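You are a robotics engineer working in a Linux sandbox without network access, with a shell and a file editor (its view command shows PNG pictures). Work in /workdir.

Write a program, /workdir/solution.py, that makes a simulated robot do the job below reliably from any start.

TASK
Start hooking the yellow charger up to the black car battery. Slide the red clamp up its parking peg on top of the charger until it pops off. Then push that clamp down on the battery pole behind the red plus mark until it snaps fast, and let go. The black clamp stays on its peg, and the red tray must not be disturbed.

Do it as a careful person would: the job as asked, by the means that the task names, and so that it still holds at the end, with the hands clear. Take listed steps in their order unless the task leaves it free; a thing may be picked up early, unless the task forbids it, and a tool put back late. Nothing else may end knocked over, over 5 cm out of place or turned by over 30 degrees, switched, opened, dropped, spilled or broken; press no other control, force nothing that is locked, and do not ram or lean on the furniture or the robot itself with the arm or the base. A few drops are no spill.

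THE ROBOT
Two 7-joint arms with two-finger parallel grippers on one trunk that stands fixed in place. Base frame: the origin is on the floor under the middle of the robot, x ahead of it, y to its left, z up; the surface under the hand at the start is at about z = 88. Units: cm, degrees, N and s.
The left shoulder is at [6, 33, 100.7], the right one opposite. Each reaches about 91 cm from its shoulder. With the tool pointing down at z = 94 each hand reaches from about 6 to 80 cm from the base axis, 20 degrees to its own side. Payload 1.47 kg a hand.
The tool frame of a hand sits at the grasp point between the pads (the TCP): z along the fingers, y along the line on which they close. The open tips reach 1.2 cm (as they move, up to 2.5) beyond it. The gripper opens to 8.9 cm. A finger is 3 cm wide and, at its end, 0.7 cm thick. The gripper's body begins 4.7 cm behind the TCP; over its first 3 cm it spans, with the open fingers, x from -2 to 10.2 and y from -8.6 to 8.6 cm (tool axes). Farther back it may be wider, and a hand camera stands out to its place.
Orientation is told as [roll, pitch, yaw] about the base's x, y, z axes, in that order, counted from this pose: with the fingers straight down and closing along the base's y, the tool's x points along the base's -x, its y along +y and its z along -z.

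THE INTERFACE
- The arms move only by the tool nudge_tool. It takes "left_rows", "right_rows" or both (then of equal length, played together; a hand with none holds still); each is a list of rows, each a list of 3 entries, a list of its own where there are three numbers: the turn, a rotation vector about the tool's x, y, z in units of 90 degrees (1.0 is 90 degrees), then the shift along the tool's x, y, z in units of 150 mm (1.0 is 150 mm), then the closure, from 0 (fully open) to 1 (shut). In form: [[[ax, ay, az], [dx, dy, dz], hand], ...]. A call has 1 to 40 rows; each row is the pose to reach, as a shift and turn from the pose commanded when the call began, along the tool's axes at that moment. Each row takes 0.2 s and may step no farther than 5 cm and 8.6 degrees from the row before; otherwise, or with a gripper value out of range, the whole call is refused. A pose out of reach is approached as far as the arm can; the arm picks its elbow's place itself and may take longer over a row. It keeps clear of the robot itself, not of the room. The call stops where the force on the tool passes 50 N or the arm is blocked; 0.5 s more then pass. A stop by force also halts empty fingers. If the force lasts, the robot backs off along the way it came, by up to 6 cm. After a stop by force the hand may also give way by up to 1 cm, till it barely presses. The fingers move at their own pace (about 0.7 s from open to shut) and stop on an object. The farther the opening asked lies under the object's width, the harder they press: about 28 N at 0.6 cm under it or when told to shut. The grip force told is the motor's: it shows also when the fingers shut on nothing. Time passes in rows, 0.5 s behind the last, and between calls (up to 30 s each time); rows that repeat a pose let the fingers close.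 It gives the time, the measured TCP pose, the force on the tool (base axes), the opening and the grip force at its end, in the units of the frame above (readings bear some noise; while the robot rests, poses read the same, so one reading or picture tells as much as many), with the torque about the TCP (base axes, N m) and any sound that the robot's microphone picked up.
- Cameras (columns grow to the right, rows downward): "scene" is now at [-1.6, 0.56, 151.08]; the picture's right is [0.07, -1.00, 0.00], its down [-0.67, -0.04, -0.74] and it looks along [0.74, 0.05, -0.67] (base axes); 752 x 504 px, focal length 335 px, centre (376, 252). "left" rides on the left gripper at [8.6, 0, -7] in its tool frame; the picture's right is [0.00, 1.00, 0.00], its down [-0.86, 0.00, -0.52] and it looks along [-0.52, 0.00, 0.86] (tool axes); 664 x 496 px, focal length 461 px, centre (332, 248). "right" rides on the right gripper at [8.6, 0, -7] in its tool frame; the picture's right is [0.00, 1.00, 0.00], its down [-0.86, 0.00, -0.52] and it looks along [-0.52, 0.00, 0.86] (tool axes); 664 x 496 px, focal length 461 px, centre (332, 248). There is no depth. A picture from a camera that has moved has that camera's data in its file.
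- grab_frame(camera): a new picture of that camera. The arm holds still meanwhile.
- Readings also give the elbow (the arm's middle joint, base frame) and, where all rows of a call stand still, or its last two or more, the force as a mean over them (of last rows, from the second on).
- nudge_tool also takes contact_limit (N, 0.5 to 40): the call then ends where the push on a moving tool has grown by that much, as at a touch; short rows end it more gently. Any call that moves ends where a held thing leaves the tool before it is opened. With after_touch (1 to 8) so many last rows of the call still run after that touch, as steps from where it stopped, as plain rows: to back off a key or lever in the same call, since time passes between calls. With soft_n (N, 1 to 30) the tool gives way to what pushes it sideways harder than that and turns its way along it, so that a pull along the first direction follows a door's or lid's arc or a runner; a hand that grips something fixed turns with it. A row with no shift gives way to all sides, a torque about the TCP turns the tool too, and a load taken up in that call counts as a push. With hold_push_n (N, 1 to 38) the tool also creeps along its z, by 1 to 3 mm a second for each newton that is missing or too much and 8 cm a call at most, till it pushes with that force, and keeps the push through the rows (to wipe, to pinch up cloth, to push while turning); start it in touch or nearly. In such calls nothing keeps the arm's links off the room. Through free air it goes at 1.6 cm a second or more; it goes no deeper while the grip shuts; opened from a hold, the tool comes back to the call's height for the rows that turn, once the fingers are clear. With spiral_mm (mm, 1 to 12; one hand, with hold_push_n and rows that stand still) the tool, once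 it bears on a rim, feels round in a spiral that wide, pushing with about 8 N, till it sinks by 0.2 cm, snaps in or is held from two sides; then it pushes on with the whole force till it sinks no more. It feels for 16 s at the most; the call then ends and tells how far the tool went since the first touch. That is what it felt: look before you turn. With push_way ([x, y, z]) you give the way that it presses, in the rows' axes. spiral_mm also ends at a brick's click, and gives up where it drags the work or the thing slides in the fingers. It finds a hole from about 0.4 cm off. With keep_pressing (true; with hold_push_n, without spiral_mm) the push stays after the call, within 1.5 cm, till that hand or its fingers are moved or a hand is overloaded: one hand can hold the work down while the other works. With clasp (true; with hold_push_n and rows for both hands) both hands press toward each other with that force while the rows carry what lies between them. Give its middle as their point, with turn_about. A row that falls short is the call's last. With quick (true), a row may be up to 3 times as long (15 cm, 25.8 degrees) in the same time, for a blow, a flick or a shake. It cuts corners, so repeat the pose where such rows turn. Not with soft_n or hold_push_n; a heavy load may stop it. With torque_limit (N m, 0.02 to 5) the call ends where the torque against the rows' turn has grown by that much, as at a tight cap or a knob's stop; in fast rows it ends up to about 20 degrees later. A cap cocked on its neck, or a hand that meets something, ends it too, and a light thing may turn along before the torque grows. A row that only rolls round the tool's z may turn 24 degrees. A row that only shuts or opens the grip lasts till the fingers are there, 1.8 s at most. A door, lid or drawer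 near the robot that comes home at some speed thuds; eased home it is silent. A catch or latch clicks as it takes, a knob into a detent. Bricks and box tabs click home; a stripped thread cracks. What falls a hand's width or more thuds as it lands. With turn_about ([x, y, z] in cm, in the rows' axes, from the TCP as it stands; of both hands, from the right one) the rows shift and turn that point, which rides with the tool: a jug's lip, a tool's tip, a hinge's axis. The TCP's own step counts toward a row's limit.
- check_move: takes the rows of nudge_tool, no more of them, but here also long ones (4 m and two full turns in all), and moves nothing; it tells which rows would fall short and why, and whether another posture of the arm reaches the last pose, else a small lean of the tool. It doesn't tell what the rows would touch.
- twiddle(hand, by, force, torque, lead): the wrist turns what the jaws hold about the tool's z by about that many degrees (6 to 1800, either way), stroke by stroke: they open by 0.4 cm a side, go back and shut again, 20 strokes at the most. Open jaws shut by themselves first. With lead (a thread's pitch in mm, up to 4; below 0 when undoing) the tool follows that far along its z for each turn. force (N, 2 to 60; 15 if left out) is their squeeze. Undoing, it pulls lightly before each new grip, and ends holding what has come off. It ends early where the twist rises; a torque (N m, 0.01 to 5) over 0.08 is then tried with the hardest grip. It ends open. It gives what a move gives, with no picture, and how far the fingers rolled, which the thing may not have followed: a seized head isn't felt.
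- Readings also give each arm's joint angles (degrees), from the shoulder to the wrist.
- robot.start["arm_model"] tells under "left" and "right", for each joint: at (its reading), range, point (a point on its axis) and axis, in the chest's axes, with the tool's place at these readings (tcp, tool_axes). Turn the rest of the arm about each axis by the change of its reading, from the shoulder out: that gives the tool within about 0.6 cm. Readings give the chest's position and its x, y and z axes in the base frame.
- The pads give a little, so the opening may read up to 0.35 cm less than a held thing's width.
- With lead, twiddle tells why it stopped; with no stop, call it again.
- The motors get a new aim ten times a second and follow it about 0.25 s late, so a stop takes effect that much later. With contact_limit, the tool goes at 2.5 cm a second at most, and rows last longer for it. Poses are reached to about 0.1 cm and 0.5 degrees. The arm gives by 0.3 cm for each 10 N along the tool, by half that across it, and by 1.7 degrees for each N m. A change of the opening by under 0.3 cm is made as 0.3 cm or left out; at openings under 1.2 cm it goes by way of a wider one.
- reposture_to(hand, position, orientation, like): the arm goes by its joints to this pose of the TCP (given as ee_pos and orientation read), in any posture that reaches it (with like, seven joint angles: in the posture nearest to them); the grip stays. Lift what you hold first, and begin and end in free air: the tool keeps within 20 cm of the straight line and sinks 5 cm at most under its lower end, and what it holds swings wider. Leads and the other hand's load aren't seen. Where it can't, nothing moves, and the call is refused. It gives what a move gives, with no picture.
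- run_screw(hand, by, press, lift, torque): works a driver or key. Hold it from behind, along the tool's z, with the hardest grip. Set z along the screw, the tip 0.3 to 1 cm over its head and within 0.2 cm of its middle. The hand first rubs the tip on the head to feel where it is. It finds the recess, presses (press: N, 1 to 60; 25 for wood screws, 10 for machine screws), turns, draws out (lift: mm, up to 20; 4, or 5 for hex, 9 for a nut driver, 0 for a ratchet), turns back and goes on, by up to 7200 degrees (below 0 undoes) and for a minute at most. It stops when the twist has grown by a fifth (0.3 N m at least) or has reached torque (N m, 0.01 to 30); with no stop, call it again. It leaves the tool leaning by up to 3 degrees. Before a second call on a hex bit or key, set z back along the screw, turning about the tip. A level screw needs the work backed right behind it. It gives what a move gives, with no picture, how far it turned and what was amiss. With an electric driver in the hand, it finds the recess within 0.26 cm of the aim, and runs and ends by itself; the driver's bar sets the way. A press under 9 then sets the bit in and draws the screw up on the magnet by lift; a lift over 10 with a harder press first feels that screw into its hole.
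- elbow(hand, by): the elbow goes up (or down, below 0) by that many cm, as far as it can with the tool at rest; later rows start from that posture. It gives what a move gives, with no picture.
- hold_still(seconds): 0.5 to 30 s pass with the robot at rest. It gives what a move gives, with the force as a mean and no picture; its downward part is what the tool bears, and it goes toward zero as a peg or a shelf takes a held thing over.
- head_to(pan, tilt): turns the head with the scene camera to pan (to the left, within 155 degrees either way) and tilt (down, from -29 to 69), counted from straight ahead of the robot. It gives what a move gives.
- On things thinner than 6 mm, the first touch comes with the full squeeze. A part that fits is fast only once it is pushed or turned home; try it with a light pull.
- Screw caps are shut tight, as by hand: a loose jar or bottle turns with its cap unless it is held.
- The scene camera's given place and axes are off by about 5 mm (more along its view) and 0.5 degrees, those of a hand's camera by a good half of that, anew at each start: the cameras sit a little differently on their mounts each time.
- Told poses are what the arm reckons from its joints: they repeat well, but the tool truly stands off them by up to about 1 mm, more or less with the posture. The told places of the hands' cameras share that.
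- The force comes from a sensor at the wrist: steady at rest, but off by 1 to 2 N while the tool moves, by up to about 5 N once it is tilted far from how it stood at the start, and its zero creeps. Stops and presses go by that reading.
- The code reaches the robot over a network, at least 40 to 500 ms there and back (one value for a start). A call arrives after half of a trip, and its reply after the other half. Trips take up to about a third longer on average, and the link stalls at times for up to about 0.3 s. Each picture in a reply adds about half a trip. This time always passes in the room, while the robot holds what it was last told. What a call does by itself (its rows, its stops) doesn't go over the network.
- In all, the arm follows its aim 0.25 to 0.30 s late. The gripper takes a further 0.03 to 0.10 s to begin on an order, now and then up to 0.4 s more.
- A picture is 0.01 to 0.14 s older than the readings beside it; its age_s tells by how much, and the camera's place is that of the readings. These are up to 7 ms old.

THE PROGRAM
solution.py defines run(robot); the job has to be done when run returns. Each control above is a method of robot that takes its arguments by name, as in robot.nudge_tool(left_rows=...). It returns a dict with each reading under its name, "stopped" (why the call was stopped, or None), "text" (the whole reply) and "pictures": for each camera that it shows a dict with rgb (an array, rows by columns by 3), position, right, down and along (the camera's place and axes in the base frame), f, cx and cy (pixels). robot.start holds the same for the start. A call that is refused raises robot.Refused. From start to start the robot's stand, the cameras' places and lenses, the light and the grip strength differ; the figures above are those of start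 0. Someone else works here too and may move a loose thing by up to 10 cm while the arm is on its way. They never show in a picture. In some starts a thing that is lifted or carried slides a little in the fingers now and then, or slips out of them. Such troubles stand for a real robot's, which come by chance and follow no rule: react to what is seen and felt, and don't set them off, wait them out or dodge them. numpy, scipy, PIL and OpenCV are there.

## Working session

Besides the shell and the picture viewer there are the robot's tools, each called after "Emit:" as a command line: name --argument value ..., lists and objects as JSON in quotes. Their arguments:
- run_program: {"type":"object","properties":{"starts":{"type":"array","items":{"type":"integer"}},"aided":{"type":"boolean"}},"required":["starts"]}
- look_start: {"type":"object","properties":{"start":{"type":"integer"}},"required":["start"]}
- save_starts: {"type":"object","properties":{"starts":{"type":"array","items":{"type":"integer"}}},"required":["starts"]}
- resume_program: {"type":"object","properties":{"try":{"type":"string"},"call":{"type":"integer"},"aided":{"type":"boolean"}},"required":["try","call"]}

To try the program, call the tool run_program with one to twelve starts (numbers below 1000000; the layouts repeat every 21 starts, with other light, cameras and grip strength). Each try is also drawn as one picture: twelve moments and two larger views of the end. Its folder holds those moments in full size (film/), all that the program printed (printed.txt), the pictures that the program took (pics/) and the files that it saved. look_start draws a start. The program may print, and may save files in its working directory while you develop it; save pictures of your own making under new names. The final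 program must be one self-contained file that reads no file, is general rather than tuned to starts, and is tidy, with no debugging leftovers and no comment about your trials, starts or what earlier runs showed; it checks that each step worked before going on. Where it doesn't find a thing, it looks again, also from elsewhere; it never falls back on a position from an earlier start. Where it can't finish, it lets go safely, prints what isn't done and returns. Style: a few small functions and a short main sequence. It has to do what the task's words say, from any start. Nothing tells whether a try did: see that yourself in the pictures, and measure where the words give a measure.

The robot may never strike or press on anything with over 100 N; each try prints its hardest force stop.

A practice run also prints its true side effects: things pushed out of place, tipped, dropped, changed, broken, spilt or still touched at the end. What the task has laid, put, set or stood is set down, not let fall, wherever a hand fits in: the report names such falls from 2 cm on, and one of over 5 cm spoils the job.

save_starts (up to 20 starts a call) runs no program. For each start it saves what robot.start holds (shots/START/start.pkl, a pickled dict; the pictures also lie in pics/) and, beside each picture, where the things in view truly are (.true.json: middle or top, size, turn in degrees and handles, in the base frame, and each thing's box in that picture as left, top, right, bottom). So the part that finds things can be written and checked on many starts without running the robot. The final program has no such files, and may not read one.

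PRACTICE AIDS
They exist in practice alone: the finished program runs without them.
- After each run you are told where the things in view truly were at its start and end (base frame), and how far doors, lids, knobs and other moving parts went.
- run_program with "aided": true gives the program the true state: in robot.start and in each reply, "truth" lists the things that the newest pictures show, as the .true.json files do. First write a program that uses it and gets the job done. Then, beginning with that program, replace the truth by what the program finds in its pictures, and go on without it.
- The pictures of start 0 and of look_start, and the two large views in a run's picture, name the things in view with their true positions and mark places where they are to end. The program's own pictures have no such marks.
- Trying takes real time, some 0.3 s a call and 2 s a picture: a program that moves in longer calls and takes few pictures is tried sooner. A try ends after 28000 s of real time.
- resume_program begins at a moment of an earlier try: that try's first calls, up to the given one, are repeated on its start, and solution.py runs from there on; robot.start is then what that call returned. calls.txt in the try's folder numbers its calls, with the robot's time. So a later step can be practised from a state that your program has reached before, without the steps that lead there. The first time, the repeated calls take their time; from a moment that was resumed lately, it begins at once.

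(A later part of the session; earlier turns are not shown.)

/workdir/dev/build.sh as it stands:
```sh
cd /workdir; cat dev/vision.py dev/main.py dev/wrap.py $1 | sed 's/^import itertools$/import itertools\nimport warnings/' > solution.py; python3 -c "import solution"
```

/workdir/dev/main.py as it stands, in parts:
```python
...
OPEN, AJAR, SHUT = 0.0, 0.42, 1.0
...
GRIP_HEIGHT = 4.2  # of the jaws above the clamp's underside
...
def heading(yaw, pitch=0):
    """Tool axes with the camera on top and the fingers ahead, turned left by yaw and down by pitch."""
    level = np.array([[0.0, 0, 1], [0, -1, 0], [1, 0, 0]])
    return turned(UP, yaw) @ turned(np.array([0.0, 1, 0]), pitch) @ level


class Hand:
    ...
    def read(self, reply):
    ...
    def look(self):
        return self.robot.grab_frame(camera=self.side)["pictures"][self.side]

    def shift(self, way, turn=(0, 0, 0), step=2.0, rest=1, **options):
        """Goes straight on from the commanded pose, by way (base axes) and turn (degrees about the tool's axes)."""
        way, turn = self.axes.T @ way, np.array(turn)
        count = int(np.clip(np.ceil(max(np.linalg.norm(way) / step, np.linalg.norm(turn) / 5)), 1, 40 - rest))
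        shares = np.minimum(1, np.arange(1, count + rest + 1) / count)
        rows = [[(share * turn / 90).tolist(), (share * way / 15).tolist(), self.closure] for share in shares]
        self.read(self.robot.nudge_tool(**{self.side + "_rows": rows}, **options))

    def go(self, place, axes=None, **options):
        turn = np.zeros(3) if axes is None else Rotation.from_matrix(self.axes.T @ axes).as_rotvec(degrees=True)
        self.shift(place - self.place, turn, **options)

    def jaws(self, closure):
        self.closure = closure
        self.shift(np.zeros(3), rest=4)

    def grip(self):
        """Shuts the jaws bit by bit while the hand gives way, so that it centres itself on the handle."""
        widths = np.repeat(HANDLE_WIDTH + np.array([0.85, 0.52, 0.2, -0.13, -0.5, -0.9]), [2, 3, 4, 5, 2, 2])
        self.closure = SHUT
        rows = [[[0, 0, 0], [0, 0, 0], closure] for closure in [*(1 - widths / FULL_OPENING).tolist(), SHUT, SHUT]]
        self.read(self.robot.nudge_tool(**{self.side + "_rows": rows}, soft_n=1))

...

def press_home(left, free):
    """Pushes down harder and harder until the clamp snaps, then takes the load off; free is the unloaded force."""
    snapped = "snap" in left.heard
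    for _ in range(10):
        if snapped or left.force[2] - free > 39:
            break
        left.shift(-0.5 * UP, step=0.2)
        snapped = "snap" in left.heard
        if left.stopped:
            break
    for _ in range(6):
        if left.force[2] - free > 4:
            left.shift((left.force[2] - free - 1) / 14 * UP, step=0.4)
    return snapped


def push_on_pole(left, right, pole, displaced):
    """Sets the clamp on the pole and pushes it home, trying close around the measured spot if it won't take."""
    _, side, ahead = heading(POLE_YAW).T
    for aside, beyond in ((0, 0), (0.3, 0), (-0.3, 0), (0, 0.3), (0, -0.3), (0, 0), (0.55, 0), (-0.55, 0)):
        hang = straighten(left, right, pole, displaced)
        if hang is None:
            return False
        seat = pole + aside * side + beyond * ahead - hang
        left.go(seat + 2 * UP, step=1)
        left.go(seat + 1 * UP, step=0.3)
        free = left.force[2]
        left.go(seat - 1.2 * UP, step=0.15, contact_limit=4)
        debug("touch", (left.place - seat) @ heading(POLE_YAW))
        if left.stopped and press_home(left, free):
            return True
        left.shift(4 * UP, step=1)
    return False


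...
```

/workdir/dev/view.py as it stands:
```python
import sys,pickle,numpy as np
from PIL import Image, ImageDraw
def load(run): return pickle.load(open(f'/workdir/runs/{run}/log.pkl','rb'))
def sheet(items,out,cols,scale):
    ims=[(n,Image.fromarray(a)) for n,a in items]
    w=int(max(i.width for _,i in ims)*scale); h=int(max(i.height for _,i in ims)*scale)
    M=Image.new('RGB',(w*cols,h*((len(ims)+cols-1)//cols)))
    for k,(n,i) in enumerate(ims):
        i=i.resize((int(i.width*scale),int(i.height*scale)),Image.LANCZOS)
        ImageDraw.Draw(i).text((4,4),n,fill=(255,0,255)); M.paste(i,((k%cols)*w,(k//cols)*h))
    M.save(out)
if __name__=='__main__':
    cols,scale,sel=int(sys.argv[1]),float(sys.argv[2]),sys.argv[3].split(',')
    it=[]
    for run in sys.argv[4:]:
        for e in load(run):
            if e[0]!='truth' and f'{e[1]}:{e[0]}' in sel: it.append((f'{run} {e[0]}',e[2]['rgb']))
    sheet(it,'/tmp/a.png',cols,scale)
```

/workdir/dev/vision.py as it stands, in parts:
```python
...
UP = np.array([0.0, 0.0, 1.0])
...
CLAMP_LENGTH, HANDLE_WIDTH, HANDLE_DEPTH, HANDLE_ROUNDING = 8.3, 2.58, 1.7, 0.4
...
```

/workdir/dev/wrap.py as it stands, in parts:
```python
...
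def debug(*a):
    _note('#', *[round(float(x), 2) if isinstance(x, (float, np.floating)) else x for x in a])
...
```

```bash
cd /workdir; for r in 015_start12 016_start33 016_start37; do sed -n '/# touch/,/let_go/p' runs/$r/log.txt | cut -c4-150 | sed 's/press_home l//'; done; python3 - <<'EOF'
s=open('dev/main.py').read()
s=s.replace("np.repeat(HANDLE_WIDTH + np.array([0.85, 0.52, 0.2, -0.13, -0.5, -0.9]), [2, 3, 4, 5, 2, 2])","np.repeat(HANDLE_WIDTH + np.array([0.7, 0.37, 0.04, -0.3, -0.65]), [3, 3, 6, 4, 2])")
open('dev/main.py','w').write(s)
EOF
cat > dev/x1.py <<'EOF'

def hook_up(left, right):
    left.closure = AJAR
    for dx, dy, dz in [(0,0,0),(0,.1,0),(0,-.1,0),(0,.05,0),(0,-.05,0),(0,.2,0),(0,-.2,0)]:
        left.go(np.array([79.65+dx, 16.97+dy, 113.25+dz]), heading(0, 10), step=0.3)
        debug('case', dx, dy, dz)
        left.grip()
        if 'pop' in left.heard: return
        left.jaws(AJAR)
EOF
sh dev/build.sh dev/x1.py
```

```text
ouch [ 0.46 -0.01 -0.02]
 62.3 [73.35, -15.92, 112.39] F [0.9, -0.4, 5.4] w 2.55 [-24.8, 9.7, 0.1] T [0.0, 0.04, -0.01] q6 -10 
 63.8 [73.33, -15.89, 112.38] F [1.1, 0.1, 10.3] w 2.55 [-24.8, 9.3, 0.1] T [0.03, 0.06, -0.03] q6 -12 
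 65.3 [73.3, -15.87, 112.37] F [1.6, -0.6, 13.8] w 2.55 [-24.7, 8.9, 0.1] T [0.0, -0.02, 0.0] q6 -14 
 66.9 [73.28, -15.84, 112.36] F [1.6, -1.1, 16.5] w 2.55 [-24.7, 8.6, -0.0] T [-0.03, -0.02, -0.01] q6 -16 
 68.4 [73.29, -15.87, 112.26] F [10.5, -9.2, 23.7] w 2.55 [-24.9, 8.5, -0.1] T [0.13, 0.23, 0.01] q6 -18 ['heard: snap']
 70.1 [73.4, -15.92, 112.26] F [-6.1, 5.8, 5.6] w 2.55 [-24.7, 9.0, 0.0] T [-0.06, -0.09, -0.1] q6 -13 
 71.3 [73.4, -15.92, 112.26] F [-1.3, 1.9, 3.7] w 2.55 [-24.6, 9.3, 0.1] T [-0.32, -0.47, 0.08] q6 -12 
let_go l 74.0 [73.4, -15.92, 112.27] F [-0.1, 0.2, 0.6] w 5.14 [-24.7, 9.4, 0.1] T [0.04, 0.08, -0.03] q6 -12 
ouch [ 0.12 -0.01  0.04]
 60.8 [73.75, -16.03, 112.12] F [0.1, -0.7, 2.9] w 2.55 [-25.0, 9.7, -0.2] T [0.0, 0.04, 0.02] q6 -10 
 62.3 [73.72, -16.01, 112.11] F [0.5, -0.2, 6.6] w 2.55 [-25.0, 9.4, -0.2] T [0.02, 0.02, 0.01] q6 -11 
 63.8 [73.63, -15.97, 112.12] F [0.8, -0.6, 11.0] w 2.55 [-24.9, 9.0, -0.3] T [0.02, 0.05, 0.02] q6 -13 
 65.3 [73.61, -15.94, 112.11] F [-0.3, -1.1, 14.7] w 2.55 [-25.0, 8.6, -0.4] T [0.0, 0.09, 0.01] q6 -16 
 66.8 [73.58, -15.93, 112.09] F [1.5, -1.7, 18.7] w 2.55 [-24.9, 8.2, -0.4] T [-0.02, 0.02, 0.04] q6 -18 
 68.2 [73.59, -15.89, 112.08] F [1.4, -1.7, 21.3] w 2.55 [-24.9, 7.8, -0.5] T [-0.06, -0.02, 0.01] q6 -19 
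 69.7 [73.58, -15.95, 111.99] F [8.3, -8.1, 27.4] w 2.55 [-25.0, 7.8, -0.5] T [0.14, 0.12, 0.1] q6 -20 ['heard: snap']
 71.6 [73.69, -16.03, 111.99] F [-3.6, 3.9, 7.3] w 2.55 [-24.9, 8.6, -0.2] T [-0.24, -0.45, 0.08] q6 -15 
 72.9 [73.7, -16.03, 111.99] F [-3.2, 3.6, 4.1] w 2.55 [-24.8, 9.0, -0.0] T [-0.12, -0.31, 0.13] q6 -13 
 74.0 [73.7, -16.03, 111.99] F [-2.2, 3.7, 3.7] w 2.55 [-24.8, 9.3, -0.0] T [0.04, -0.07, 0.05] q6 -12 
 75.1 [73.7, -16.03, 111.99] F [-5.3, 5.3, 2.2] w 2.55 [-24.9, 9.5, -0.0] T [0.15, 0.11, 0.03] q6 -11 
let_go l 77.4 [73.71, -16.03, 112.0] F [0.0, -0.3, 0.0] w 5.15 [-24.9, 9.6, -0.0] T [0.0, 0.0, 0.03] q6 -11 
ouch [ 0.14  0.01 -0.04]
 63.1 [73.66, -15.89, 112.33] F [-0.9, 0.3, 5.8] w 2.57 [-25.4, 9.5, -0.2] T [0.03, 0.08, -0.06] q6 -13 
 64.6 [73.65, -15.87, 112.32] F [-1.0, 0.4, 10.2] w 2.57 [-25.3, 9.2, -0.3] T [0.06, 0.12, -0.07] q6 -14 
 66.1 [73.63, -15.86, 112.31] F [-1.3, -0.4, 14.2] w 2.57 [-25.3, 8.9, -0.4] T [0.05, 0.13, -0.05] q6 -15 
 67.7 [73.6, -15.84, 112.3] F [-0.8, -1.1, 18.2] w 2.57 [-25.3, 8.4, -0.4] T [0.02, 0.11, -0.07] q6 -17 
 69.2 [73.58, -15.81, 112.28] F [-0.3, -2.0, 22.2] w 2.57 [-25.3, 8.0, -0.6] T [-0.03, 0.12, -0.04] q6 -19 
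 70.7 [73.59, -15.8, 112.27] F [-0.8, -1.0, 26.0] w 2.57 [-25.3, 7.7, -0.7] T [-0.05, 0.13, -0.07] q6 -20 
 72.2 [73.55, -15.81, 112.17] F [1.5, -4.4, 29.3] w 2.57 [-25.3, 7.2, -0.7] T [-0.07, 0.06, -0.02] q6 -22 ['heard: snap']
 74.2 [73.65, -15.92, 112.15] F [-8.2, 5.4, 9.6] w 2.57 [-25.2, 8.3, -0.2] T [-0.04, -0.27, -0.12] q6 -17 
 75.5 [73.66, -15.93, 112.15] F [-9.5, 6.9, 4.0] w 2.57 [-25.1, 8.8, -0.0] T [-0.1, -0.38, -0.06] q6 -15 
let_go l 77.8 [73.68, -15.95, 112.1] F [-1.9, 1.2, 0.9] w 5.15 [-25.1, 8.8, -0.0] T [0.03, 0.09, -0.05] q6 -15 
```

Emit:
resume_program --try "015_start23" --call 23

```text
start 23: the program ran to its end; ended at 100 s after 21 calls; force stops 0; side effects: none; picture: runs/017_start23/film.png
truly, at the start (base frame, cm): plus clamp peg middle [79.6, 17.0, 108.0], turned -90.0 degrees; battery plus pole middle [68.6, -16.0, 106.5], turned -90.0 degrees; minus clamp middle [79.6, 9.0, 113.3], turned -90.0 degrees; parts tray middle [42.6, 37.0, 89.5], turned -86.0 degrees
truly, at the end (base frame, cm): plus clamp peg middle [79.6, 17.0, 108.0], turned -90.0 degrees; battery plus pole middle [68.6, -16.0, 106.5], turned -90.0 degrees; minus clamp middle [79.6, 9.0, 113.3], turned -90.0 degrees; parts tray middle [42.6, 37.0, 89.5], turned -86.0 degrees; plus clamp middle [79.6, 17.0, 113.3], turned -90.0 degrees; plus lead middle [75.4, 2.1, 113.0]; minus lead middle [82.1, -3.1, 112.9]; charger mode switch middle [68.0, 29.0, 97.5], turned to 0.0 degrees (shut 0.0, open 120.0); load test key middle [67.7, 11.0, 94.2], slid to -0.0 (shut 0.0, open 0.4)
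truly, parts that move: charger mode switch turns from 0 (shut) to 120 (open) degrees: 0 at the start, 0 to 0 on the way, 0 at the end; load test key slides from 0 (shut) to 4 (open) mm: -0 at the start, -0 to -0 on the way, -0 at the end; ignition key slides from 0 (shut) to 4 (open) mm: -0 at the start, -0 to -0 on the way, -0 at the end
The red clamp is fast on the plus pole.
```

```bash
cd /workdir; cut -c1-150 runs/017_start23/log.txt | grep -v "w 5"
```

```text
# case 0 0 0
2 hook_up l 45.3 [79.58, 16.92, 113.21] F [0.2, 0.1, 2.3] w 2.55 [-0.0, 10.0, -0.0] T [0.02, 0.34, -0.19] q6 -30 
# case 0 0.1 0
5 hook_up l 54.0 [79.62, 16.94, 113.24] F [-0.3, 0.3, 2.1] w 2.55 [-0.1, 10.1, -0.0] T [0.01, 0.26, -0.19] q6 -30 
# case 0 -0.1 0
8 hook_up l 62.7 [79.64, 16.93, 113.29] F [0.5, 0.7, 2.4] w 2.55 [-0.0, 10.0, -0.0] T [0.02, 0.34, -0.15] q6 -30 
# case 0 0.05 0
11 hook_up l 71.2 [79.63, 16.93, 113.21] F [0.2, 0.0, 2.1] w 2.55 [-0.1, 10.0, -0.0] T [0.02, 0.3, -0.19] q6 -30 
# case 0 -0.05 0
14 hook_up l 80.0 [79.68, 16.93, 113.29] F [0.0, 0.3, 2.3] w 2.55 [0.2, 10.1, 0.1] T [0.02, 0.33, -0.16] q6 -30 
# case 0 0.2 0
17 hook_up l 89.2 [79.59, 16.93, 113.19] F [2.8, 0.9, 1.8] w 2.55 [0.1, 10.1, 0.1] T [0.01, 0.24, -0.2] q6 -30 
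# case 0 -0.2 0
20 hook_up l 97.7 [79.66, 16.93, 113.24] F [1.8, -1.5, 2.3] w 2.55 [0.1, 10.0, 0.0] T [0.01, 0.24, -0.11] q6 -30 
```

```bash
cd /workdir; python3 - <<'EOF'
s=open('dev/main.py').read()
a=s.index('def press_home'); b=s.index('def push_on_pole')
s=s[:a]+'''def press_home(left, free):
    """Pushes straight down, ever harder, until the clamp snaps, then takes the load off; free is the unloaded force."""
    spot, axes = left.place, left.axes

    def bear(sink):
        left.go(np.r_[spot[:2], left.place[2] - sink], axes, step=0.25)

    snapped = "snap" in left.heard
    for _ in range(14):
        if snapped or left.force[2] - free > 39:
            break
        bear(0.4)
        snapped = "snap" in left.heard
        if left.stopped:
            break
    for _ in range(8):
        if left.force[2] - free > 3:
            bear(-(left.force[2] - free) / 22)
    return snapped


'''+s[b:]
open('dev/main.py','w').write(s)
EOF
sh dev/build.sh
```

```text
(no output)
```

Emit:
run_program --starts '[37,32,12]'

```text
start 37: the program ran to its end; ended at 98 s after 51 calls; force stops 0; side effects: none; picture: runs/018_start37/film.png
truly, at the start (base frame, cm): plus clamp peg middle [84.6, 17.0, 108.0], turned -90.0 degrees; battery plus pole middle [73.6, -16.0, 106.5], turned -90.0 degrees; minus clamp middle [84.6, 9.0, 113.3], turned -90.0 degrees; parts tray middle [47.6, 37.0, 89.5], turned -86.0 degrees
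truly, at the end (base frame, cm): plus clamp peg middle [84.6, 17.0, 108.0], turned -90.0 degrees; battery plus pole middle [73.6, -16.0, 106.5], turned -90.0 degrees; minus clamp middle [84.6, 9.0, 113.3], turned -90.0 degrees; parts tray middle [47.6, 37.0, 89.5], turned -86.0 degrees; plus lead middle [72.8, -13.5, 109.5]; plus clamp middle [73.6, -16.0, 111.8], turned -114.0 degrees; minus lead middle [87.1, -3.1, 112.9]; charger mode switch middle [73.0, 29.0, 97.5], turned to 0.0 degrees (shut 0.0, open 120.0); spray can middle [85.9, -37.3, 157.7], turned -86.0 degrees; spray can middle [85.9, -45.6, 157.7], turned -93.0 degrees; spray can middle [85.3, -28.4, 157.7], turned -90.0 degrees; spark plug box middle [82.4, 22.5, 151.5], turned -91.0 degrees
truly, parts that move: charger mode switch turns from 0 (shut) to 120 (open) degrees: 0 at the start, 0 to 0 on the way, 0 at the end; load test key slides from 0 (shut) to 4 (open) mm: -0 at the start, -0 to -0 on the way, -0 at the end; ignition key slides from 0 (shut) to 4 (open) mm: -0 at the start, -0 to -0 on the way, -0 at the end
The red clamp is fast on the plus pole.

start 32: the program ran to its end; ended at 104 s after 51 calls; force stops 0; side effects: none; picture: runs/018_start32/film.png
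truly, at the start (base frame, cm): plus clamp peg middle [79.6, 17.0, 108.0], turned -90.0 degrees; battery plus pole middle [68.6, -16.0, 106.5], turned -90.0 degrees; minus clamp middle [79.6, 9.0, 113.3], turned -90.0 degrees; parts tray middle [42.6, 37.0, 89.5], turned -86.0 degrees
truly, at the end (base frame, cm): plus clamp peg middle [79.6, 17.0, 108.0], turned -90.0 degrees; battery plus pole middle [68.6, -16.0, 106.5], turned -90.0 degrees; minus clamp middle [79.6, 9.0, 113.3], turned -90.0 degrees; parts tray middle [42.6, 37.0, 89.5], turned -86.0 degrees; plus lead middle [67.8, -13.5, 109.5]; plus clamp middle [68.6, -16.0, 111.8], turned -115.0 degrees; minus lead middle [82.1, -3.1, 112.9]; charger mode switch middle [68.0, 29.0, 97.5], turned to 0.0 degrees (shut 0.0, open 120.0); spray can middle [80.9, -37.3, 157.7], turned -86.0 degrees; spray can middle [80.9, -45.6, 157.7], turned -93.0 degrees; spray can middle [80.3, -28.4, 157.7], turned -90.0 degrees
truly, parts that move: charger mode switch turns from 0 (shut) to 120 (open) degrees: 0 at the start, 0 to 0 on the way, 0 at the end; load test key slides from 0 (shut) to 4 (open) mm: -0 at the start, -0 to -0 on the way, -0 at the end
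The red clamp is fast on the plus pole.

start 12: the program ran to its end; ended at 90 s after 47 calls; force stops 0; side effects: none; picture: runs/018_start12/film.png
truly, at the start (base frame, cm): plus clamp peg middle [84.6, 17.0, 108.0], turned -90.0 degrees; battery plus pole middle [73.6, -16.0, 106.5], turned -90.0 degrees; minus clamp middle [84.6, 9.0, 113.3], turned -90.0 degrees; parts tray middle [47.6, 37.0, 89.5], turned -86.0 degrees
truly, at the end (base frame, cm): plus clamp peg middle [84.6, 17.0, 108.0], turned -90.0 degrees; battery plus pole middle [73.6, -16.0, 106.5], turned -90.0 degrees; minus clamp middle [84.6, 9.0, 113.3], turned -90.0 degrees; parts tray middle [47.6, 37.0, 89.5], turned -86.0 degrees; plus lead middle [72.7, -13.5, 109.5]; plus clamp middle [73.6, -16.0, 111.8], turned -115.0 degrees; minus lead middle [87.1, -3.1, 112.9]; charger mode switch middle [73.0, 29.0, 97.5], turned to 0.0 degrees (shut 0.0, open 120.0)
truly, parts that move: charger mode switch turns from 0 (shut) to 120 (open) degrees: 0 at the start, 0 to 0 on the way, 0 at the end; load test key slides from 0 (shut) to 4 (open) mm: -0 at the start, -0 to -0 on the way, -0 at the end; ignition key slides from 0 (shut) to 4 (open) mm: -0 at the start, -0 to -0 on the way, -0 at the end
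The red clamp is fast on the plus pole.
```

```bash
cd /workdir; for r in runs/018_*; do grep pop $r/log.txt | cut -c1-60;  sed -n '/# touch/,/let_go/p' $r/log.txt | cut -c4-150 | sed 's/ bear l//'; done
```

```text
23 pull_off_peg l 43.1 [84.29, 16.98, 118.69] F [-0.1, 0.6, 
ouch [ 0.43 -0.01 -0.02]
bear l 60.3 [73.23, -15.87, 112.36] F [0.9, 0.3, 4.6] w 2.55 [-24.9, 10.0, -0.0] T [0.03, 0.06, -0.05] q6 -9 
bear l 61.7 [73.2, -15.9, 112.33] F [0.4, 0.3, 8.3] w 2.55 [-24.8, 9.4, 0.3] T [0.04, 0.11, 0.02] q6 -11 
bear l 63.0 [73.22, -15.89, 112.32] F [1.4, 0.3, 11.6] w 2.55 [-24.7, 9.6, 0.1] T [0.02, 0.04, -0.04] q6 -10 
bear l 64.4 [73.2, -15.88, 112.31] F [1.9, -0.1, 14.8] w 2.55 [-25.1, 9.5, 0.2] T [0.02, 0.01, -0.02] q6 -12 
bear l 65.8 [73.23, -15.87, 112.31] F [0.8, -0.4, 18.4] w 2.55 [-25.1, 9.7, -0.0] T [0.03, 0.04, 0.02] q6 -11 
bear l 67.1 [73.28, -15.86, 112.21] F [3.9, -1.6, 22.4] w 2.55 [-24.8, 9.8, 0.1] T [-0.09, 0.27, -0.09] q6 -10 ['heard: snap']
bear l 69.0 [73.29, -15.87, 112.21] F [-5.1, 5.6, 9.3] w 2.55 [-24.4, 10.0, 0.1] T [-0.36, -0.32, -0.05] q6 -8 
bear l 70.3 [73.29, -15.87, 112.21] F [-0.6, 2.0, 5.7] w 2.55 [-25.1, 10.2, 0.2] T [-0.38, -0.43, 0.0] q6 -9 
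bear l 71.7 [73.29, -15.87, 112.22] F [-3.5, 6.9, 4.6] w 2.55 [-24.9, 10.3, 0.2] T [-0.3, -0.06, -0.02] q6 -8 
bear l 72.8 [73.29, -15.87, 112.22] F [4.0, 0.5, 5.0] w 2.55 [-25.1, 10.3, 0.3] T [-0.21, 0.2, 0.03] q6 -9 
bear l 73.9 [73.29, -15.87, 112.22] F [1.3, 3.5, 2.1] w 2.55 [-24.9, 10.4, 0.3] T [-0.24, 0.12, -0.09] q6 -8 
let_go l 76.3 [73.29, -15.86, 112.22] F [-0.1, 0.3, 0.6] w 5.14 [-25.0, 10.4, 0.2] T [0.03, 0.09, -0.03] q6 -8 
23 pull_off_peg l 46.8 [79.88, 16.95, 118.27] F [0.7, -0.2, 
ouch [ 0.47 -0.04 -0.02]
bear l 65.2 [68.8, -16.11, 111.99] F [0.3, 1.3, 3.0] w 2.55 [-24.9, 9.6, -0.3] T [0.13, 0.01, 0.11] q6 -19 
bear l 66.6 [68.8, -16.12, 111.98] F [0.8, 1.0, 6.6] w 2.55 [-24.9, 9.8, -0.2] T [0.15, -0.02, 0.11] q6 -19 
bear l 68.1 [68.77, -16.1, 111.98] F [1.9, 0.8, 10.1] w 2.55 [-24.9, 9.5, -0.2] T [0.16, -0.02, 0.1] q6 -19 
bear l 69.6 [68.77, -16.07, 111.98] F [2.1, 0.5, 13.4] w 2.55 [-24.9, 9.3, -0.5] T [0.17, -0.04, 0.1] q6 -19 
bear l 71.1 [68.78, -16.1, 111.97] F [1.3, 1.4, 17.0] w 2.55 [-24.7, 9.5, -0.4] T [0.21, -0.01, 0.13] q6 -19 
bear l 72.5 [68.77, -16.12, 111.97] F [1.3, 0.8, 20.4] w 2.55 [-24.6, 9.4, -0.0] T [0.17, -0.01, 0.19] q6 -19 
bear l 74.0 [68.8, -16.11, 111.96] F [0.8, 1.8, 23.4] w 2.55 [-24.9, 9.6, -0.5] T [0.19, -0.01, 0.14] q6 -19 
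bear l 75.5 [68.8, -16.12, 111.95] F [0.8, 2.0, 26.8] w 2.55 [-25.2, 9.6, -0.3] T [0.17, 0.0, 0.16] q6 -19 
bear l 77.0 [68.83, -16.13, 111.84] F [2.0, 1.6, 29.8] w 2.55 [-24.7, 9.7, -0.2] T [0.3, -0.01, 0.05] q6 -19 ['heard: snap']
bear l 79.2 [68.84, -16.13, 111.84] F [1.7, 2.6, 15.3] w 2.55 [-25.1, 10.2, -0.1] T [0.0, -0.69, 0.1] q6 -18 
bear l 80.9 [68.84, -16.13, 111.84] F [1.1, 3.3, 11.3] w 2.55 [-24.9, 10.6, -0.1] T [0.22, -0.18, 0.09] q6 -17 
bear l 82.5 [68.84, -16.13, 111.84] F [2.9, 3.4, 6.5] w 2.55 [-24.7, 10.5, -0.1] T [0.26, -0.08, 0.04] q6 -17 
bear l 84.0 [68.84, -16.13, 111.83] F [3.6, 2.2, 4.1] w 2.55 [-24.9, 10.4, -0.1] T [0.26, -0.11, 0.18] q6 -18 
bear l 85.3 [68.83, -16.13, 111.83] F [4.7, 2.7, 4.2] w 2.55 [-24.8, 10.1, -0.2] T [0.6, 0.31, 0.17] q6 -18 
bear l 86.6 [68.83, -16.13, 111.83] F [5.5, 1.5, 1.2] w 2.55 [-24.8, 9.8, -0.2] T [0.37, -0.17, 0.18] q6 -19 
let_go l 89.3 [68.83, -16.13, 111.83] F [0.1, 0.0, 0.1] w 5.16 [-24.9, 9.8, -0.2] T [0.07, -0.02, 0.12] q6 -19 
23 pull_off_peg l 45.1 [84.77, 17.07, 118.6] F [-1.7, 1.6, -
ouch [ 0.21 -0.02 -0.02]
bear l 62.1 [73.71, -15.95, 112.3] F [-0.5, 0.8, 5.3] w 2.57 [-24.6, 9.7, -0.1] T [0.03, 0.1, -0.07] q6 -9 
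bear l 63.5 [73.68, -15.93, 112.3] F [0.5, -0.4, 8.7] w 2.57 [-24.6, 9.3, -0.1] T [0.01, 0.07, -0.05] q6 -11 
bear l 64.8 [73.72, -15.94, 112.28] F [0.1, -0.3, 12.0] w 2.57 [-24.8, 9.9, -0.1] T [0.02, 0.09, -0.07] q6 -9 
bear l 66.1 [73.69, -15.94, 112.28] F [0.7, 0.1, 15.5] w 2.57 [-24.7, 9.6, -0.1] T [0.05, 0.08, -0.06] q6 -10 
bear l 67.5 [73.7, -15.96, 112.27] F [0.3, -0.5, 18.7] w 2.57 [-24.2, 9.8, 0.2] T [-0.01, 0.13, -0.07] q6 -8 
bear l 68.8 [73.68, -15.93, 112.27] F [0.5, -1.1, 22.1] w 2.57 [-24.7, 9.4, 0.1] T [-0.02, 0.11, -0.08] q6 -11 
bear l 70.2 [73.71, -15.9, 112.26] F [0.6, -1.4, 25.2] w 2.57 [-24.8, 9.6, -0.4] T [-0.03, 0.07, -0.05] q6 -10 
bear l 71.5 [73.69, -15.91, 112.26] F [0.2, -0.7, 28.4] w 2.57 [-24.8, 9.5, -0.1] T [-0.03, 0.08, -0.06] q6 -11 
bear l 72.8 [73.76, -15.99, 112.13] F [3.9, -3.4, 31.6] w 2.57 [-24.5, 9.7, 0.1] T [-0.07, 0.07, -0.06] q6 -9 ['heard: snap']
bear l 75.0 [73.79, -16.01, 112.12] F [-4.5, 3.4, 17.1] w 2.57 [-24.3, 10.2, 0.1] T [-0.28, -0.42, -0.02] q6 -7 
bear l 76.7 [73.8, -16.02, 112.11] F [-4.4, 3.0, 11.8] w 2.57 [-24.4, 11.0, 0.2] T [0.02, 0.1, -0.11] q6 -6 
bear l 78.2 [73.79, -16.01, 112.11] F [0.0, -1.2, 9.7] w 2.57 [-25.0, 10.8, 0.1] T [0.31, 0.51, -0.06] q6 -7 
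bear l 79.5 [73.78, -16.0, 112.1] F [6.4, -6.1, 7.7] w 2.57 [-24.8, 10.5, 0.0] T [0.28, 0.44, -0.1] q6 -8 
bear l 80.8 [73.78, -16.0, 112.1] F [7.9, -7.9, 5.1] w 2.57 [-24.7, 10.3, 0.0] T [0.24, 0.37, -0.06] q6 -8 
bear l 81.9 [73.77, -16.0, 112.1] F [6.4, -6.4, 1.6] w 2.57 [-24.4, 10.0, -0.0] T [0.11, 0.14, -0.14] q6 -9 
let_go l 84.9 [73.77, -16.0, 112.1] F [-1.9, 1.1, 1.1] w 5.15 [-24.3, 9.8, -0.0] T [0.04, 0.11, -0.04] q6 -9 
```

```bash
cd /workdir; python3 - <<'EOF'
s=open('dev/main.py').read()
a=s.index('def press_home'); b=s.index('def push_on_pole')
s=s[:a]+'''def press_home(left, free):
    """Pushes straight down, ever harder, until the clamp snaps, then takes the load off; free is the unloaded force."""
    spot, axes = left.place, left.axes
    snapped = "snap" in left.heard
    for _ in range(14):
        if snapped or (left.force - free) @ UP > 39:
            break
        left.go(np.r_[spot[:2], left.place[2] - 0.4], axes, step=0.25)
        snapped = "snap" in left.heard
        if left.stopped:
            break
    for _ in range(8):
        if (left.force - free) @ UP > 3:
            left.go(left.place + (left.force - free) / [80, 80, 18], axes, step=0.4)
    return snapped


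'''+s[b:]
s=s.replace("free = left.force[2]","free = left.force")
open('dev/main.py','w').write(s)
EOF
cat > dev/x1.py <<'EOF'

def hook_up(left, right):
    left.closure = SHUT
    pole = np.array([68.6, -16, 107.5])
    _, _, ahead = heading(0).T
    a = left.place - 9 * ahead + 3 * UP
    b = pole + (GRIP_HEIGHT + 12) * UP
    c = pole + (GRIP_HEIGHT + 4) * UP
    s = float(open('/workdir/dev/drop.txt').read()) if False else DROP
    path = [(left.place, 0), (a, -5), (b, -25), (c, -25)]
    for i in range(1, 4):
        f = min(1, s - i + 1)
        if f <= 0: break
        left.go(path[i-1][0] + f * (path[i][0] - path[i-1][0]), heading(path[i-1][1] + f * (path[i][1] - path[i-1][1]), 10))
    left.jaws(0.64); left.jaws(SHUT); left.shift(0 * UP, rest=8)
    debug('dropped')
    left.look(); right.look(); left.robot.grab_frame(camera='scene')
EOF
(cat dev/x1.py; echo "DROP=1.5") > dev/x2.py; sh dev/build.sh dev/x2.py; grep -n "pull_off" runs/016_start34/log.txt | tail -n 1 | cut -c1-80
```

```text
15:23 pull_off_peg l 43.5 [79.59, 17.03, 118.6] F [-0.2, -0.7, -1.8] w 2.57 [0.1
```

Emit:
resume_program --try "016_start34" --call 23

```text
start 34: the program ran to its end; ended at 56 s after 8 calls; force stops 0; side effects: booster plus is still touched; picture: runs/019_start34/film.png
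truly, at the start (base frame, cm): battery plus pole middle [68.6, -16.0, 106.5], turned -90.0 degrees; minus clamp middle [79.6, 9.0, 113.3], turned -90.0 degrees; parts tray middle [42.6, 37.0, 89.5], turned -86.0 degrees
truly, at the end (base frame, cm): plus clamp peg middle [79.6, 17.0, 108.0], turned -90.0 degrees; battery plus pole middle [68.6, -16.0, 106.5], turned -90.0 degrees; minus clamp middle [79.6, 9.0, 113.3], turned -90.0 degrees; parts tray middle [42.6, 37.0, 89.5], turned -86.0 degrees; plus clamp middle [69.6, 0.5, 121.7], turned -105.0 degrees; plus lead middle [68.8, -5.9, 114.4]; minus lead middle [82.1, -3.1, 112.9]; load test key middle [67.7, 11.0, 94.2], slid to -0.0 (shut 0.0, open 0.4); spray can middle [80.6, -3.1, 157.7], turned -93.0 degrees; spray can middle [80.4, 5.9, 157.7], turned -93.0 degrees; spark plug box middle [77.4, 22.5, 151.5], turned -91.0 degrees; charger mode switch middle [68.0, 29.0, 97.5], turned to 0.0 degrees (shut 0.0, open 120.0); spray can middle [80.8, -11.2, 157.7], turned -92.0 degrees; spark plug box middle [83.5, 22.5, 151.5], turned -93.0 degrees; spark plug box middle [77.6, 27.6, 151.5], turned -90.0 degrees; spark plug box middle [83.6, 27.5, 151.5], turned -93.0 degrees
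truly, parts that move: charger mode switch turns from 0 (shut) to 120 (open) degrees: 0 at the start, 0 to 0 on the way, 0 at the end; load test key slides from 0 (shut) to 4 (open) mm: -0 at the start, -0 to -0 on the way, -0 at the end; ignition key slides from 0 (shut) to 4 (open) mm: -0 at the start, -0 to -0 on the way, -0 at the end
The red clamp is fast on the plus pole.
```

```bash
cd /workdir; cut -c1-150 runs/019_start34/log.txt; python3 dev/view.py 3 0.7 left:hook_up,right:hook_up,scene:hook_up 019_start34
```

```text
1 hook_up l 45.4 [70.6, 17.03, 121.56] F [0.0, -0.4, -1.6] w 2.57 [-5.0, 10.0, 0.0] T [0.06, -0.08, 0.04] q6 -25 
2 hook_up l 48.2 [69.59, 0.52, 122.69] F [0.2, -0.1, -0.9] w 2.57 [-15.3, 9.8, -0.2] T [0.06, 0.01, 0.01] q6 -24 
3 hook_up l 50.1 [69.6, 0.53, 122.67] F [0.2, 0.0, -0.8] w 3.19 [-15.2, 9.8, -0.1] T [0.05, 0.01, 0.0] q6 -24 
4 hook_up l 52.1 [69.62, 0.54, 122.65] F [0.2, -0.1, 0.3] w 2.57 [-15.2, 9.8, 0.0] T [0.06, 0.01, 0.01] q6 -24 
5 hook_up l 54.6 [69.62, 0.54, 122.65] F [0.2, -0.1, 0.2] w 2.57 [-15.2, 9.8, 0.0] T [0.05, 0.0, 0.01] q6 -24 
# dropped
```

View /tmp/a.png

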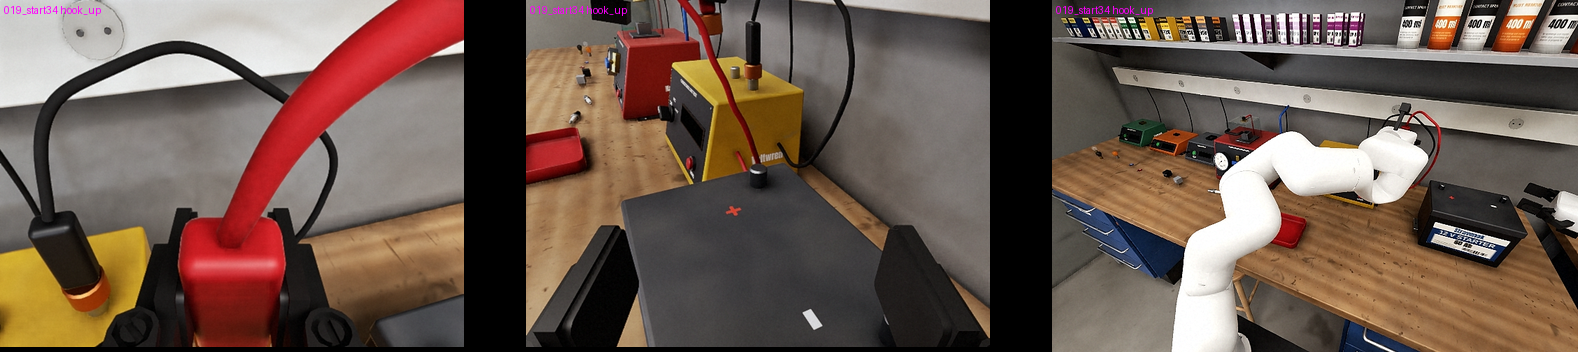

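```bash
cd /workdir; sed -i 's/left.jaws(0.64); left.jaws(SHUT); left.shift(0 \* UP, rest=8)/left.jaws(OPEN); left.shift(0 * UP, rest=8)/' dev/x1.py; (cat dev/x1.py; echo "DROP=1.5") > dev/x2.py; sh dev/build.sh dev/x2.py
```

```text
(no output)
```

Emit:
resume_program --try "016_start34" --call 23

```text
start 34: the program ran to its end; ended at 54 s after 7 calls; force stops 0; side effects: booster plus lead is still touched; picture: runs/020_start34/film.png
truly, at the start (base frame, cm): battery plus pole middle [68.6, -16.0, 106.5], turned -90.0 degrees; minus clamp middle [79.6, 9.0, 113.3], turned -90.0 degrees; parts tray middle [42.6, 37.0, 89.5], turned -86.0 degrees
truly, at the end (base frame, cm): plus clamp peg middle [79.6, 17.0, 108.0], turned -90.0 degrees; battery plus pole middle [68.6, -16.0, 106.5], turned -90.0 degrees; minus clamp middle [79.6, 9.0, 113.3], turned -90.0 degrees; parts tray middle [42.6, 37.0, 89.5], turned -86.0 degrees; plus clamp middle [65.9, 0.1, 112.3], turned -56.0 degrees; plus lead middle [71.1, -7.1, 111.3]; minus lead middle [82.1, -3.1, 112.9]; load test key middle [67.7, 11.0, 94.2], slid to -0.0 (shut 0.0, open 0.4); spray can middle [80.6, -3.1, 157.7], turned -93.0 degrees; spray can middle [80.4, 5.9, 157.7], turned -93.0 degrees; spark plug box middle [77.4, 22.5, 151.5], turned -91.0 degrees; charger mode switch middle [68.0, 29.0, 97.5], turned to 0.0 degrees (shut 0.0, open 120.0); spray can middle [80.8, -11.2, 157.7], turned -92.0 degrees; spark plug box middle [83.5, 22.5, 151.5], turned -93.0 degrees; spark plug box middle [77.6, 27.6, 151.5], turned -90.0 degrees; spray can middle [80.4, -19.8, 157.7], turned -91.0 degrees
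truly, parts that move: charger mode switch turns from 0 (shut) to 120 (open) degrees: 0 at the start, 0 to 0 on the way, 0 at the end; load test key slides from 0 (shut) to 4 (open) mm: -0 at the start, -0 to -0 on the way, -0 at the end
The red clamp is fast on the plus pole.
```

```bash
cd /workdir; (cat dev/x1.py; echo "DROP=1.0") > dev/x2.py; sh dev/build.sh dev/x2.py
```

```text
(no output)
```

Emit:
resume_program --try "016_start34" --call 23

```text
start 34: the program ran to its end; ended at 51 s after 6 calls; force stops 0; side effects: booster plus lead is still touched; picture: runs/021_start34/film.png
truly, at the start (base frame, cm): battery plus pole middle [68.6, -16.0, 106.5], turned -90.0 degrees; minus clamp middle [79.6, 9.0, 113.3], turned -90.0 degrees; parts tray middle [42.6, 37.0, 89.5], turned -86.0 degrees
truly, at the end (base frame, cm): plus clamp peg middle [79.6, 17.0, 108.0], turned -90.0 degrees; battery plus pole middle [68.6, -16.0, 106.5], turned -90.0 degrees; minus clamp middle [79.6, 9.0, 113.3], turned -90.0 degrees; parts tray middle [42.6, 37.0, 89.5], turned -86.0 degrees; plus clamp middle [68.6, 14.5, 112.5], turned -68.0 degrees; plus lead middle [71.1, 0.9, 112.7]; minus lead middle [82.1, -3.1, 112.9]; charger mode switch middle [68.0, 29.0, 97.5], turned to 0.0 degrees (shut 0.0, open 120.0); load test key middle [67.7, 11.0, 94.2], slid to -0.0 (shut 0.0, open 0.4); spark plug box middle [77.4, 22.5, 151.5], turned -91.0 degrees; spark plug box middle [77.6, 27.6, 151.5], turned -90.0 degrees; spark plug box middle [83.5, 22.5, 151.5], turned -93.0 degrees; spark plug box middle [83.6, 27.5, 151.5], turned -93.0 degrees; spark plug box middle [83.8, 32.4, 151.5], turned -87.0 degrees; spark plug box middle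 [83.6, 37.7, 151.5], turned -87.0 degrees; spray can middle [80.4, 5.9, 157.7], turned -93.0 degrees
truly, parts that move: charger mode switch turns from 0 (shut) to 120 (open) degrees: 0 at the start, 0 to 0 on the way, 0 at the end; load test key slides from 0 (shut) to 4 (open) mm: -0 at the start, -0 to -0 on the way, -0 at the end
The red clamp is fast on the plus pole.
```

```bash
cd /workdir; (cat dev/x1.py; echo "DROP=2.0") > dev/x2.py; sh dev/build.sh dev/x2.py
```

```text
(no output)
```

Emit:
resume_program --try "016_start34" --call 23

```text
start 34: the program ran to its end; ended at 56 s after 7 calls; force stops 0; side effects: booster plus lead is still touched; picture: runs/022_start34/film.png
truly, at the start (base frame, cm): battery plus pole middle [68.6, -16.0, 106.5], turned -90.0 degrees; minus clamp middle [79.6, 9.0, 113.3], turned -90.0 degrees; parts tray middle [42.6, 37.0, 89.5], turned -86.0 degrees
truly, at the end (base frame, cm): plus clamp peg middle [79.6, 17.0, 108.0], turned -90.0 degrees; battery plus pole middle [68.6, -16.0, 106.5], turned -90.0 degrees; minus clamp middle [79.6, 9.0, 113.3], turned -90.0 degrees; parts tray middle [42.6, 37.0, 89.5], turned -86.0 degrees; plus clamp middle [66.9, -13.8, 119.9], turned -123.0 degrees; plus lead middle [65.4, -12.7, 111.3]; minus lead middle [82.1, -3.1, 112.9]; spray can middle [80.4, -19.8, 157.7], turned -91.0 degrees; spray can middle [80.8, -11.2, 157.7], turned -92.0 degrees; spray can middle [80.4, -28.4, 157.7], turned -90.0 degrees; spray can middle [80.6, -3.1, 157.7], turned -93.0 degrees; load test key middle [67.7, 11.0, 94.2], slid to -0.0 (shut 0.0, open 0.4); spray can middle [80.9, -37.3, 157.7], turned -86.0 degrees; spray can middle [80.4, 5.9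, 157.7], turned -93.0 degrees
truly, parts that move: charger mode switch turns from 0 (shut) to 120 (open) degrees: 0 at the start, 0 to 0 on the way, 0 at the end; load test key slides from 0 (shut) to 4 (open) mm: -0 at the start, -0 to -0 on the way, -0 at the end
The red clamp is fast on the plus pole.
```

```bash
cd /workdir; (cat dev/x1.py; echo "DROP=3.0") > dev/x2.py; sh dev/build.sh dev/x2.py
```

```text
(no output)
```

Emit:
resume_program --try "016_start34" --call 23

```text
start 34: the program ran to its end; ended at 58 s after 8 calls; force stops 0; side effects: booster plus is still touched; booster plus lead is still touched; picture: runs/023_start34/film.png
truly, at the start (base frame, cm): battery plus pole middle [68.6, -16.0, 106.5], turned -90.0 degrees; minus clamp middle [79.6, 9.0, 113.3], turned -90.0 degrees; parts tray middle [42.6, 37.0, 89.5], turned -86.0 degrees
truly, at the end (base frame, cm): plus clamp peg middle [79.6, 17.0, 108.0], turned -90.0 degrees; battery plus pole middle [68.6, -16.0, 106.5], turned -90.0 degrees; minus clamp middle [79.6, 9.0, 113.3], turned -90.0 degrees; parts tray middle [42.6, 37.0, 89.5], turned -86.0 degrees; plus clamp middle [68.0, -13.2, 112.0], turned -129.0 degrees; plus lead middle [67.2, -11.0, 109.6]; minus lead middle [82.1, -3.1, 112.9]; load test key middle [67.7, 11.0, 94.2], slid to -0.0 (shut 0.0, open 0.4); spray can middle [80.4, -19.8, 157.7], turned -91.0 degrees; spray can middle [80.8, -11.2, 157.7], turned -92.0 degrees
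truly, parts that move: charger mode switch turns from 0 (shut) to 120 (open) degrees: 0 at the start, 0 to 0 on the way, 0 at the end; load test key slides from 0 (shut) to 4 (open) mm: -0 at the start, -0 to -0 on the way, -0 at the end
The red clamp is fast on the plus pole.
```

```bash
cd /workdir; python3 dev/view.py 3 0.7 left:hook_up,right:hook_up,scene:hook_up 021_start34 020_start34 022_start34 023_start34
```

```text
(no output)
```

View /tmp/a.png

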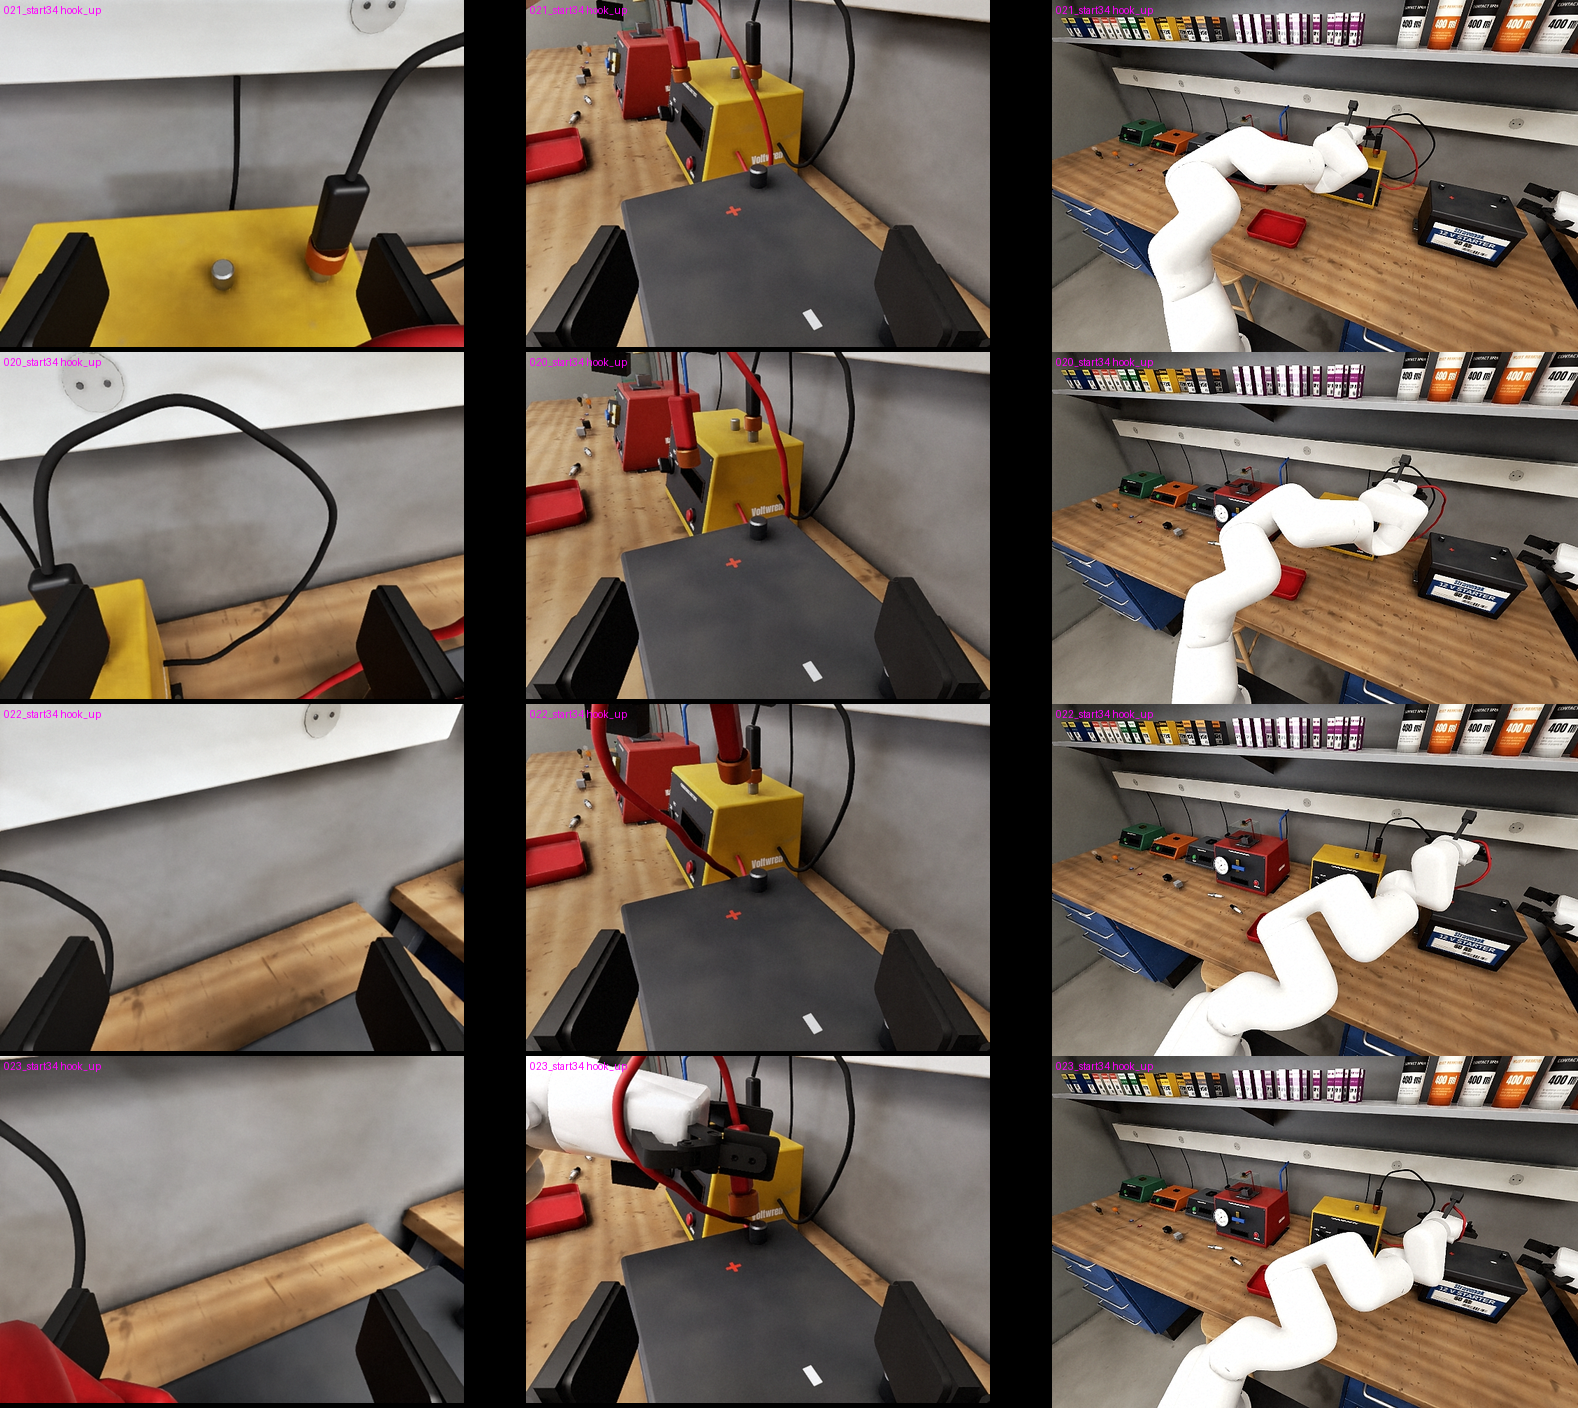

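```bash
cd /workdir; sh dev/build.sh; cp dev/main.py dev/main_v1.py; cp dev/vision.py dev/vision_v1.py; cat > dev/sum.sh <<'EOF'
cd /workdir; for r in runs/$1_*; do echo ${r#runs/} "$(grep '^# lean' $r/log.txt | cut -c7- | tr '\n' ';')" snap $(grep snap $r/log.txt | sed 's/.*F \(\[[^]]*\]\).*/\1/' | tr '\n' ' ') pop@$(grep pop $r/log.txt | head -1 | sed 's/.*, \(1[0-9.]*\)\] F.*/\1/') rel $(grep -B1 -m1 let_go $r/log.txt | head -1 | sed 's/.*F \(\[[^]]*\]\).*/\1/') "$(grep '^# stands' $r/log.txt | cut -c3-)"; done
EOF
```

```text
(no output)
```

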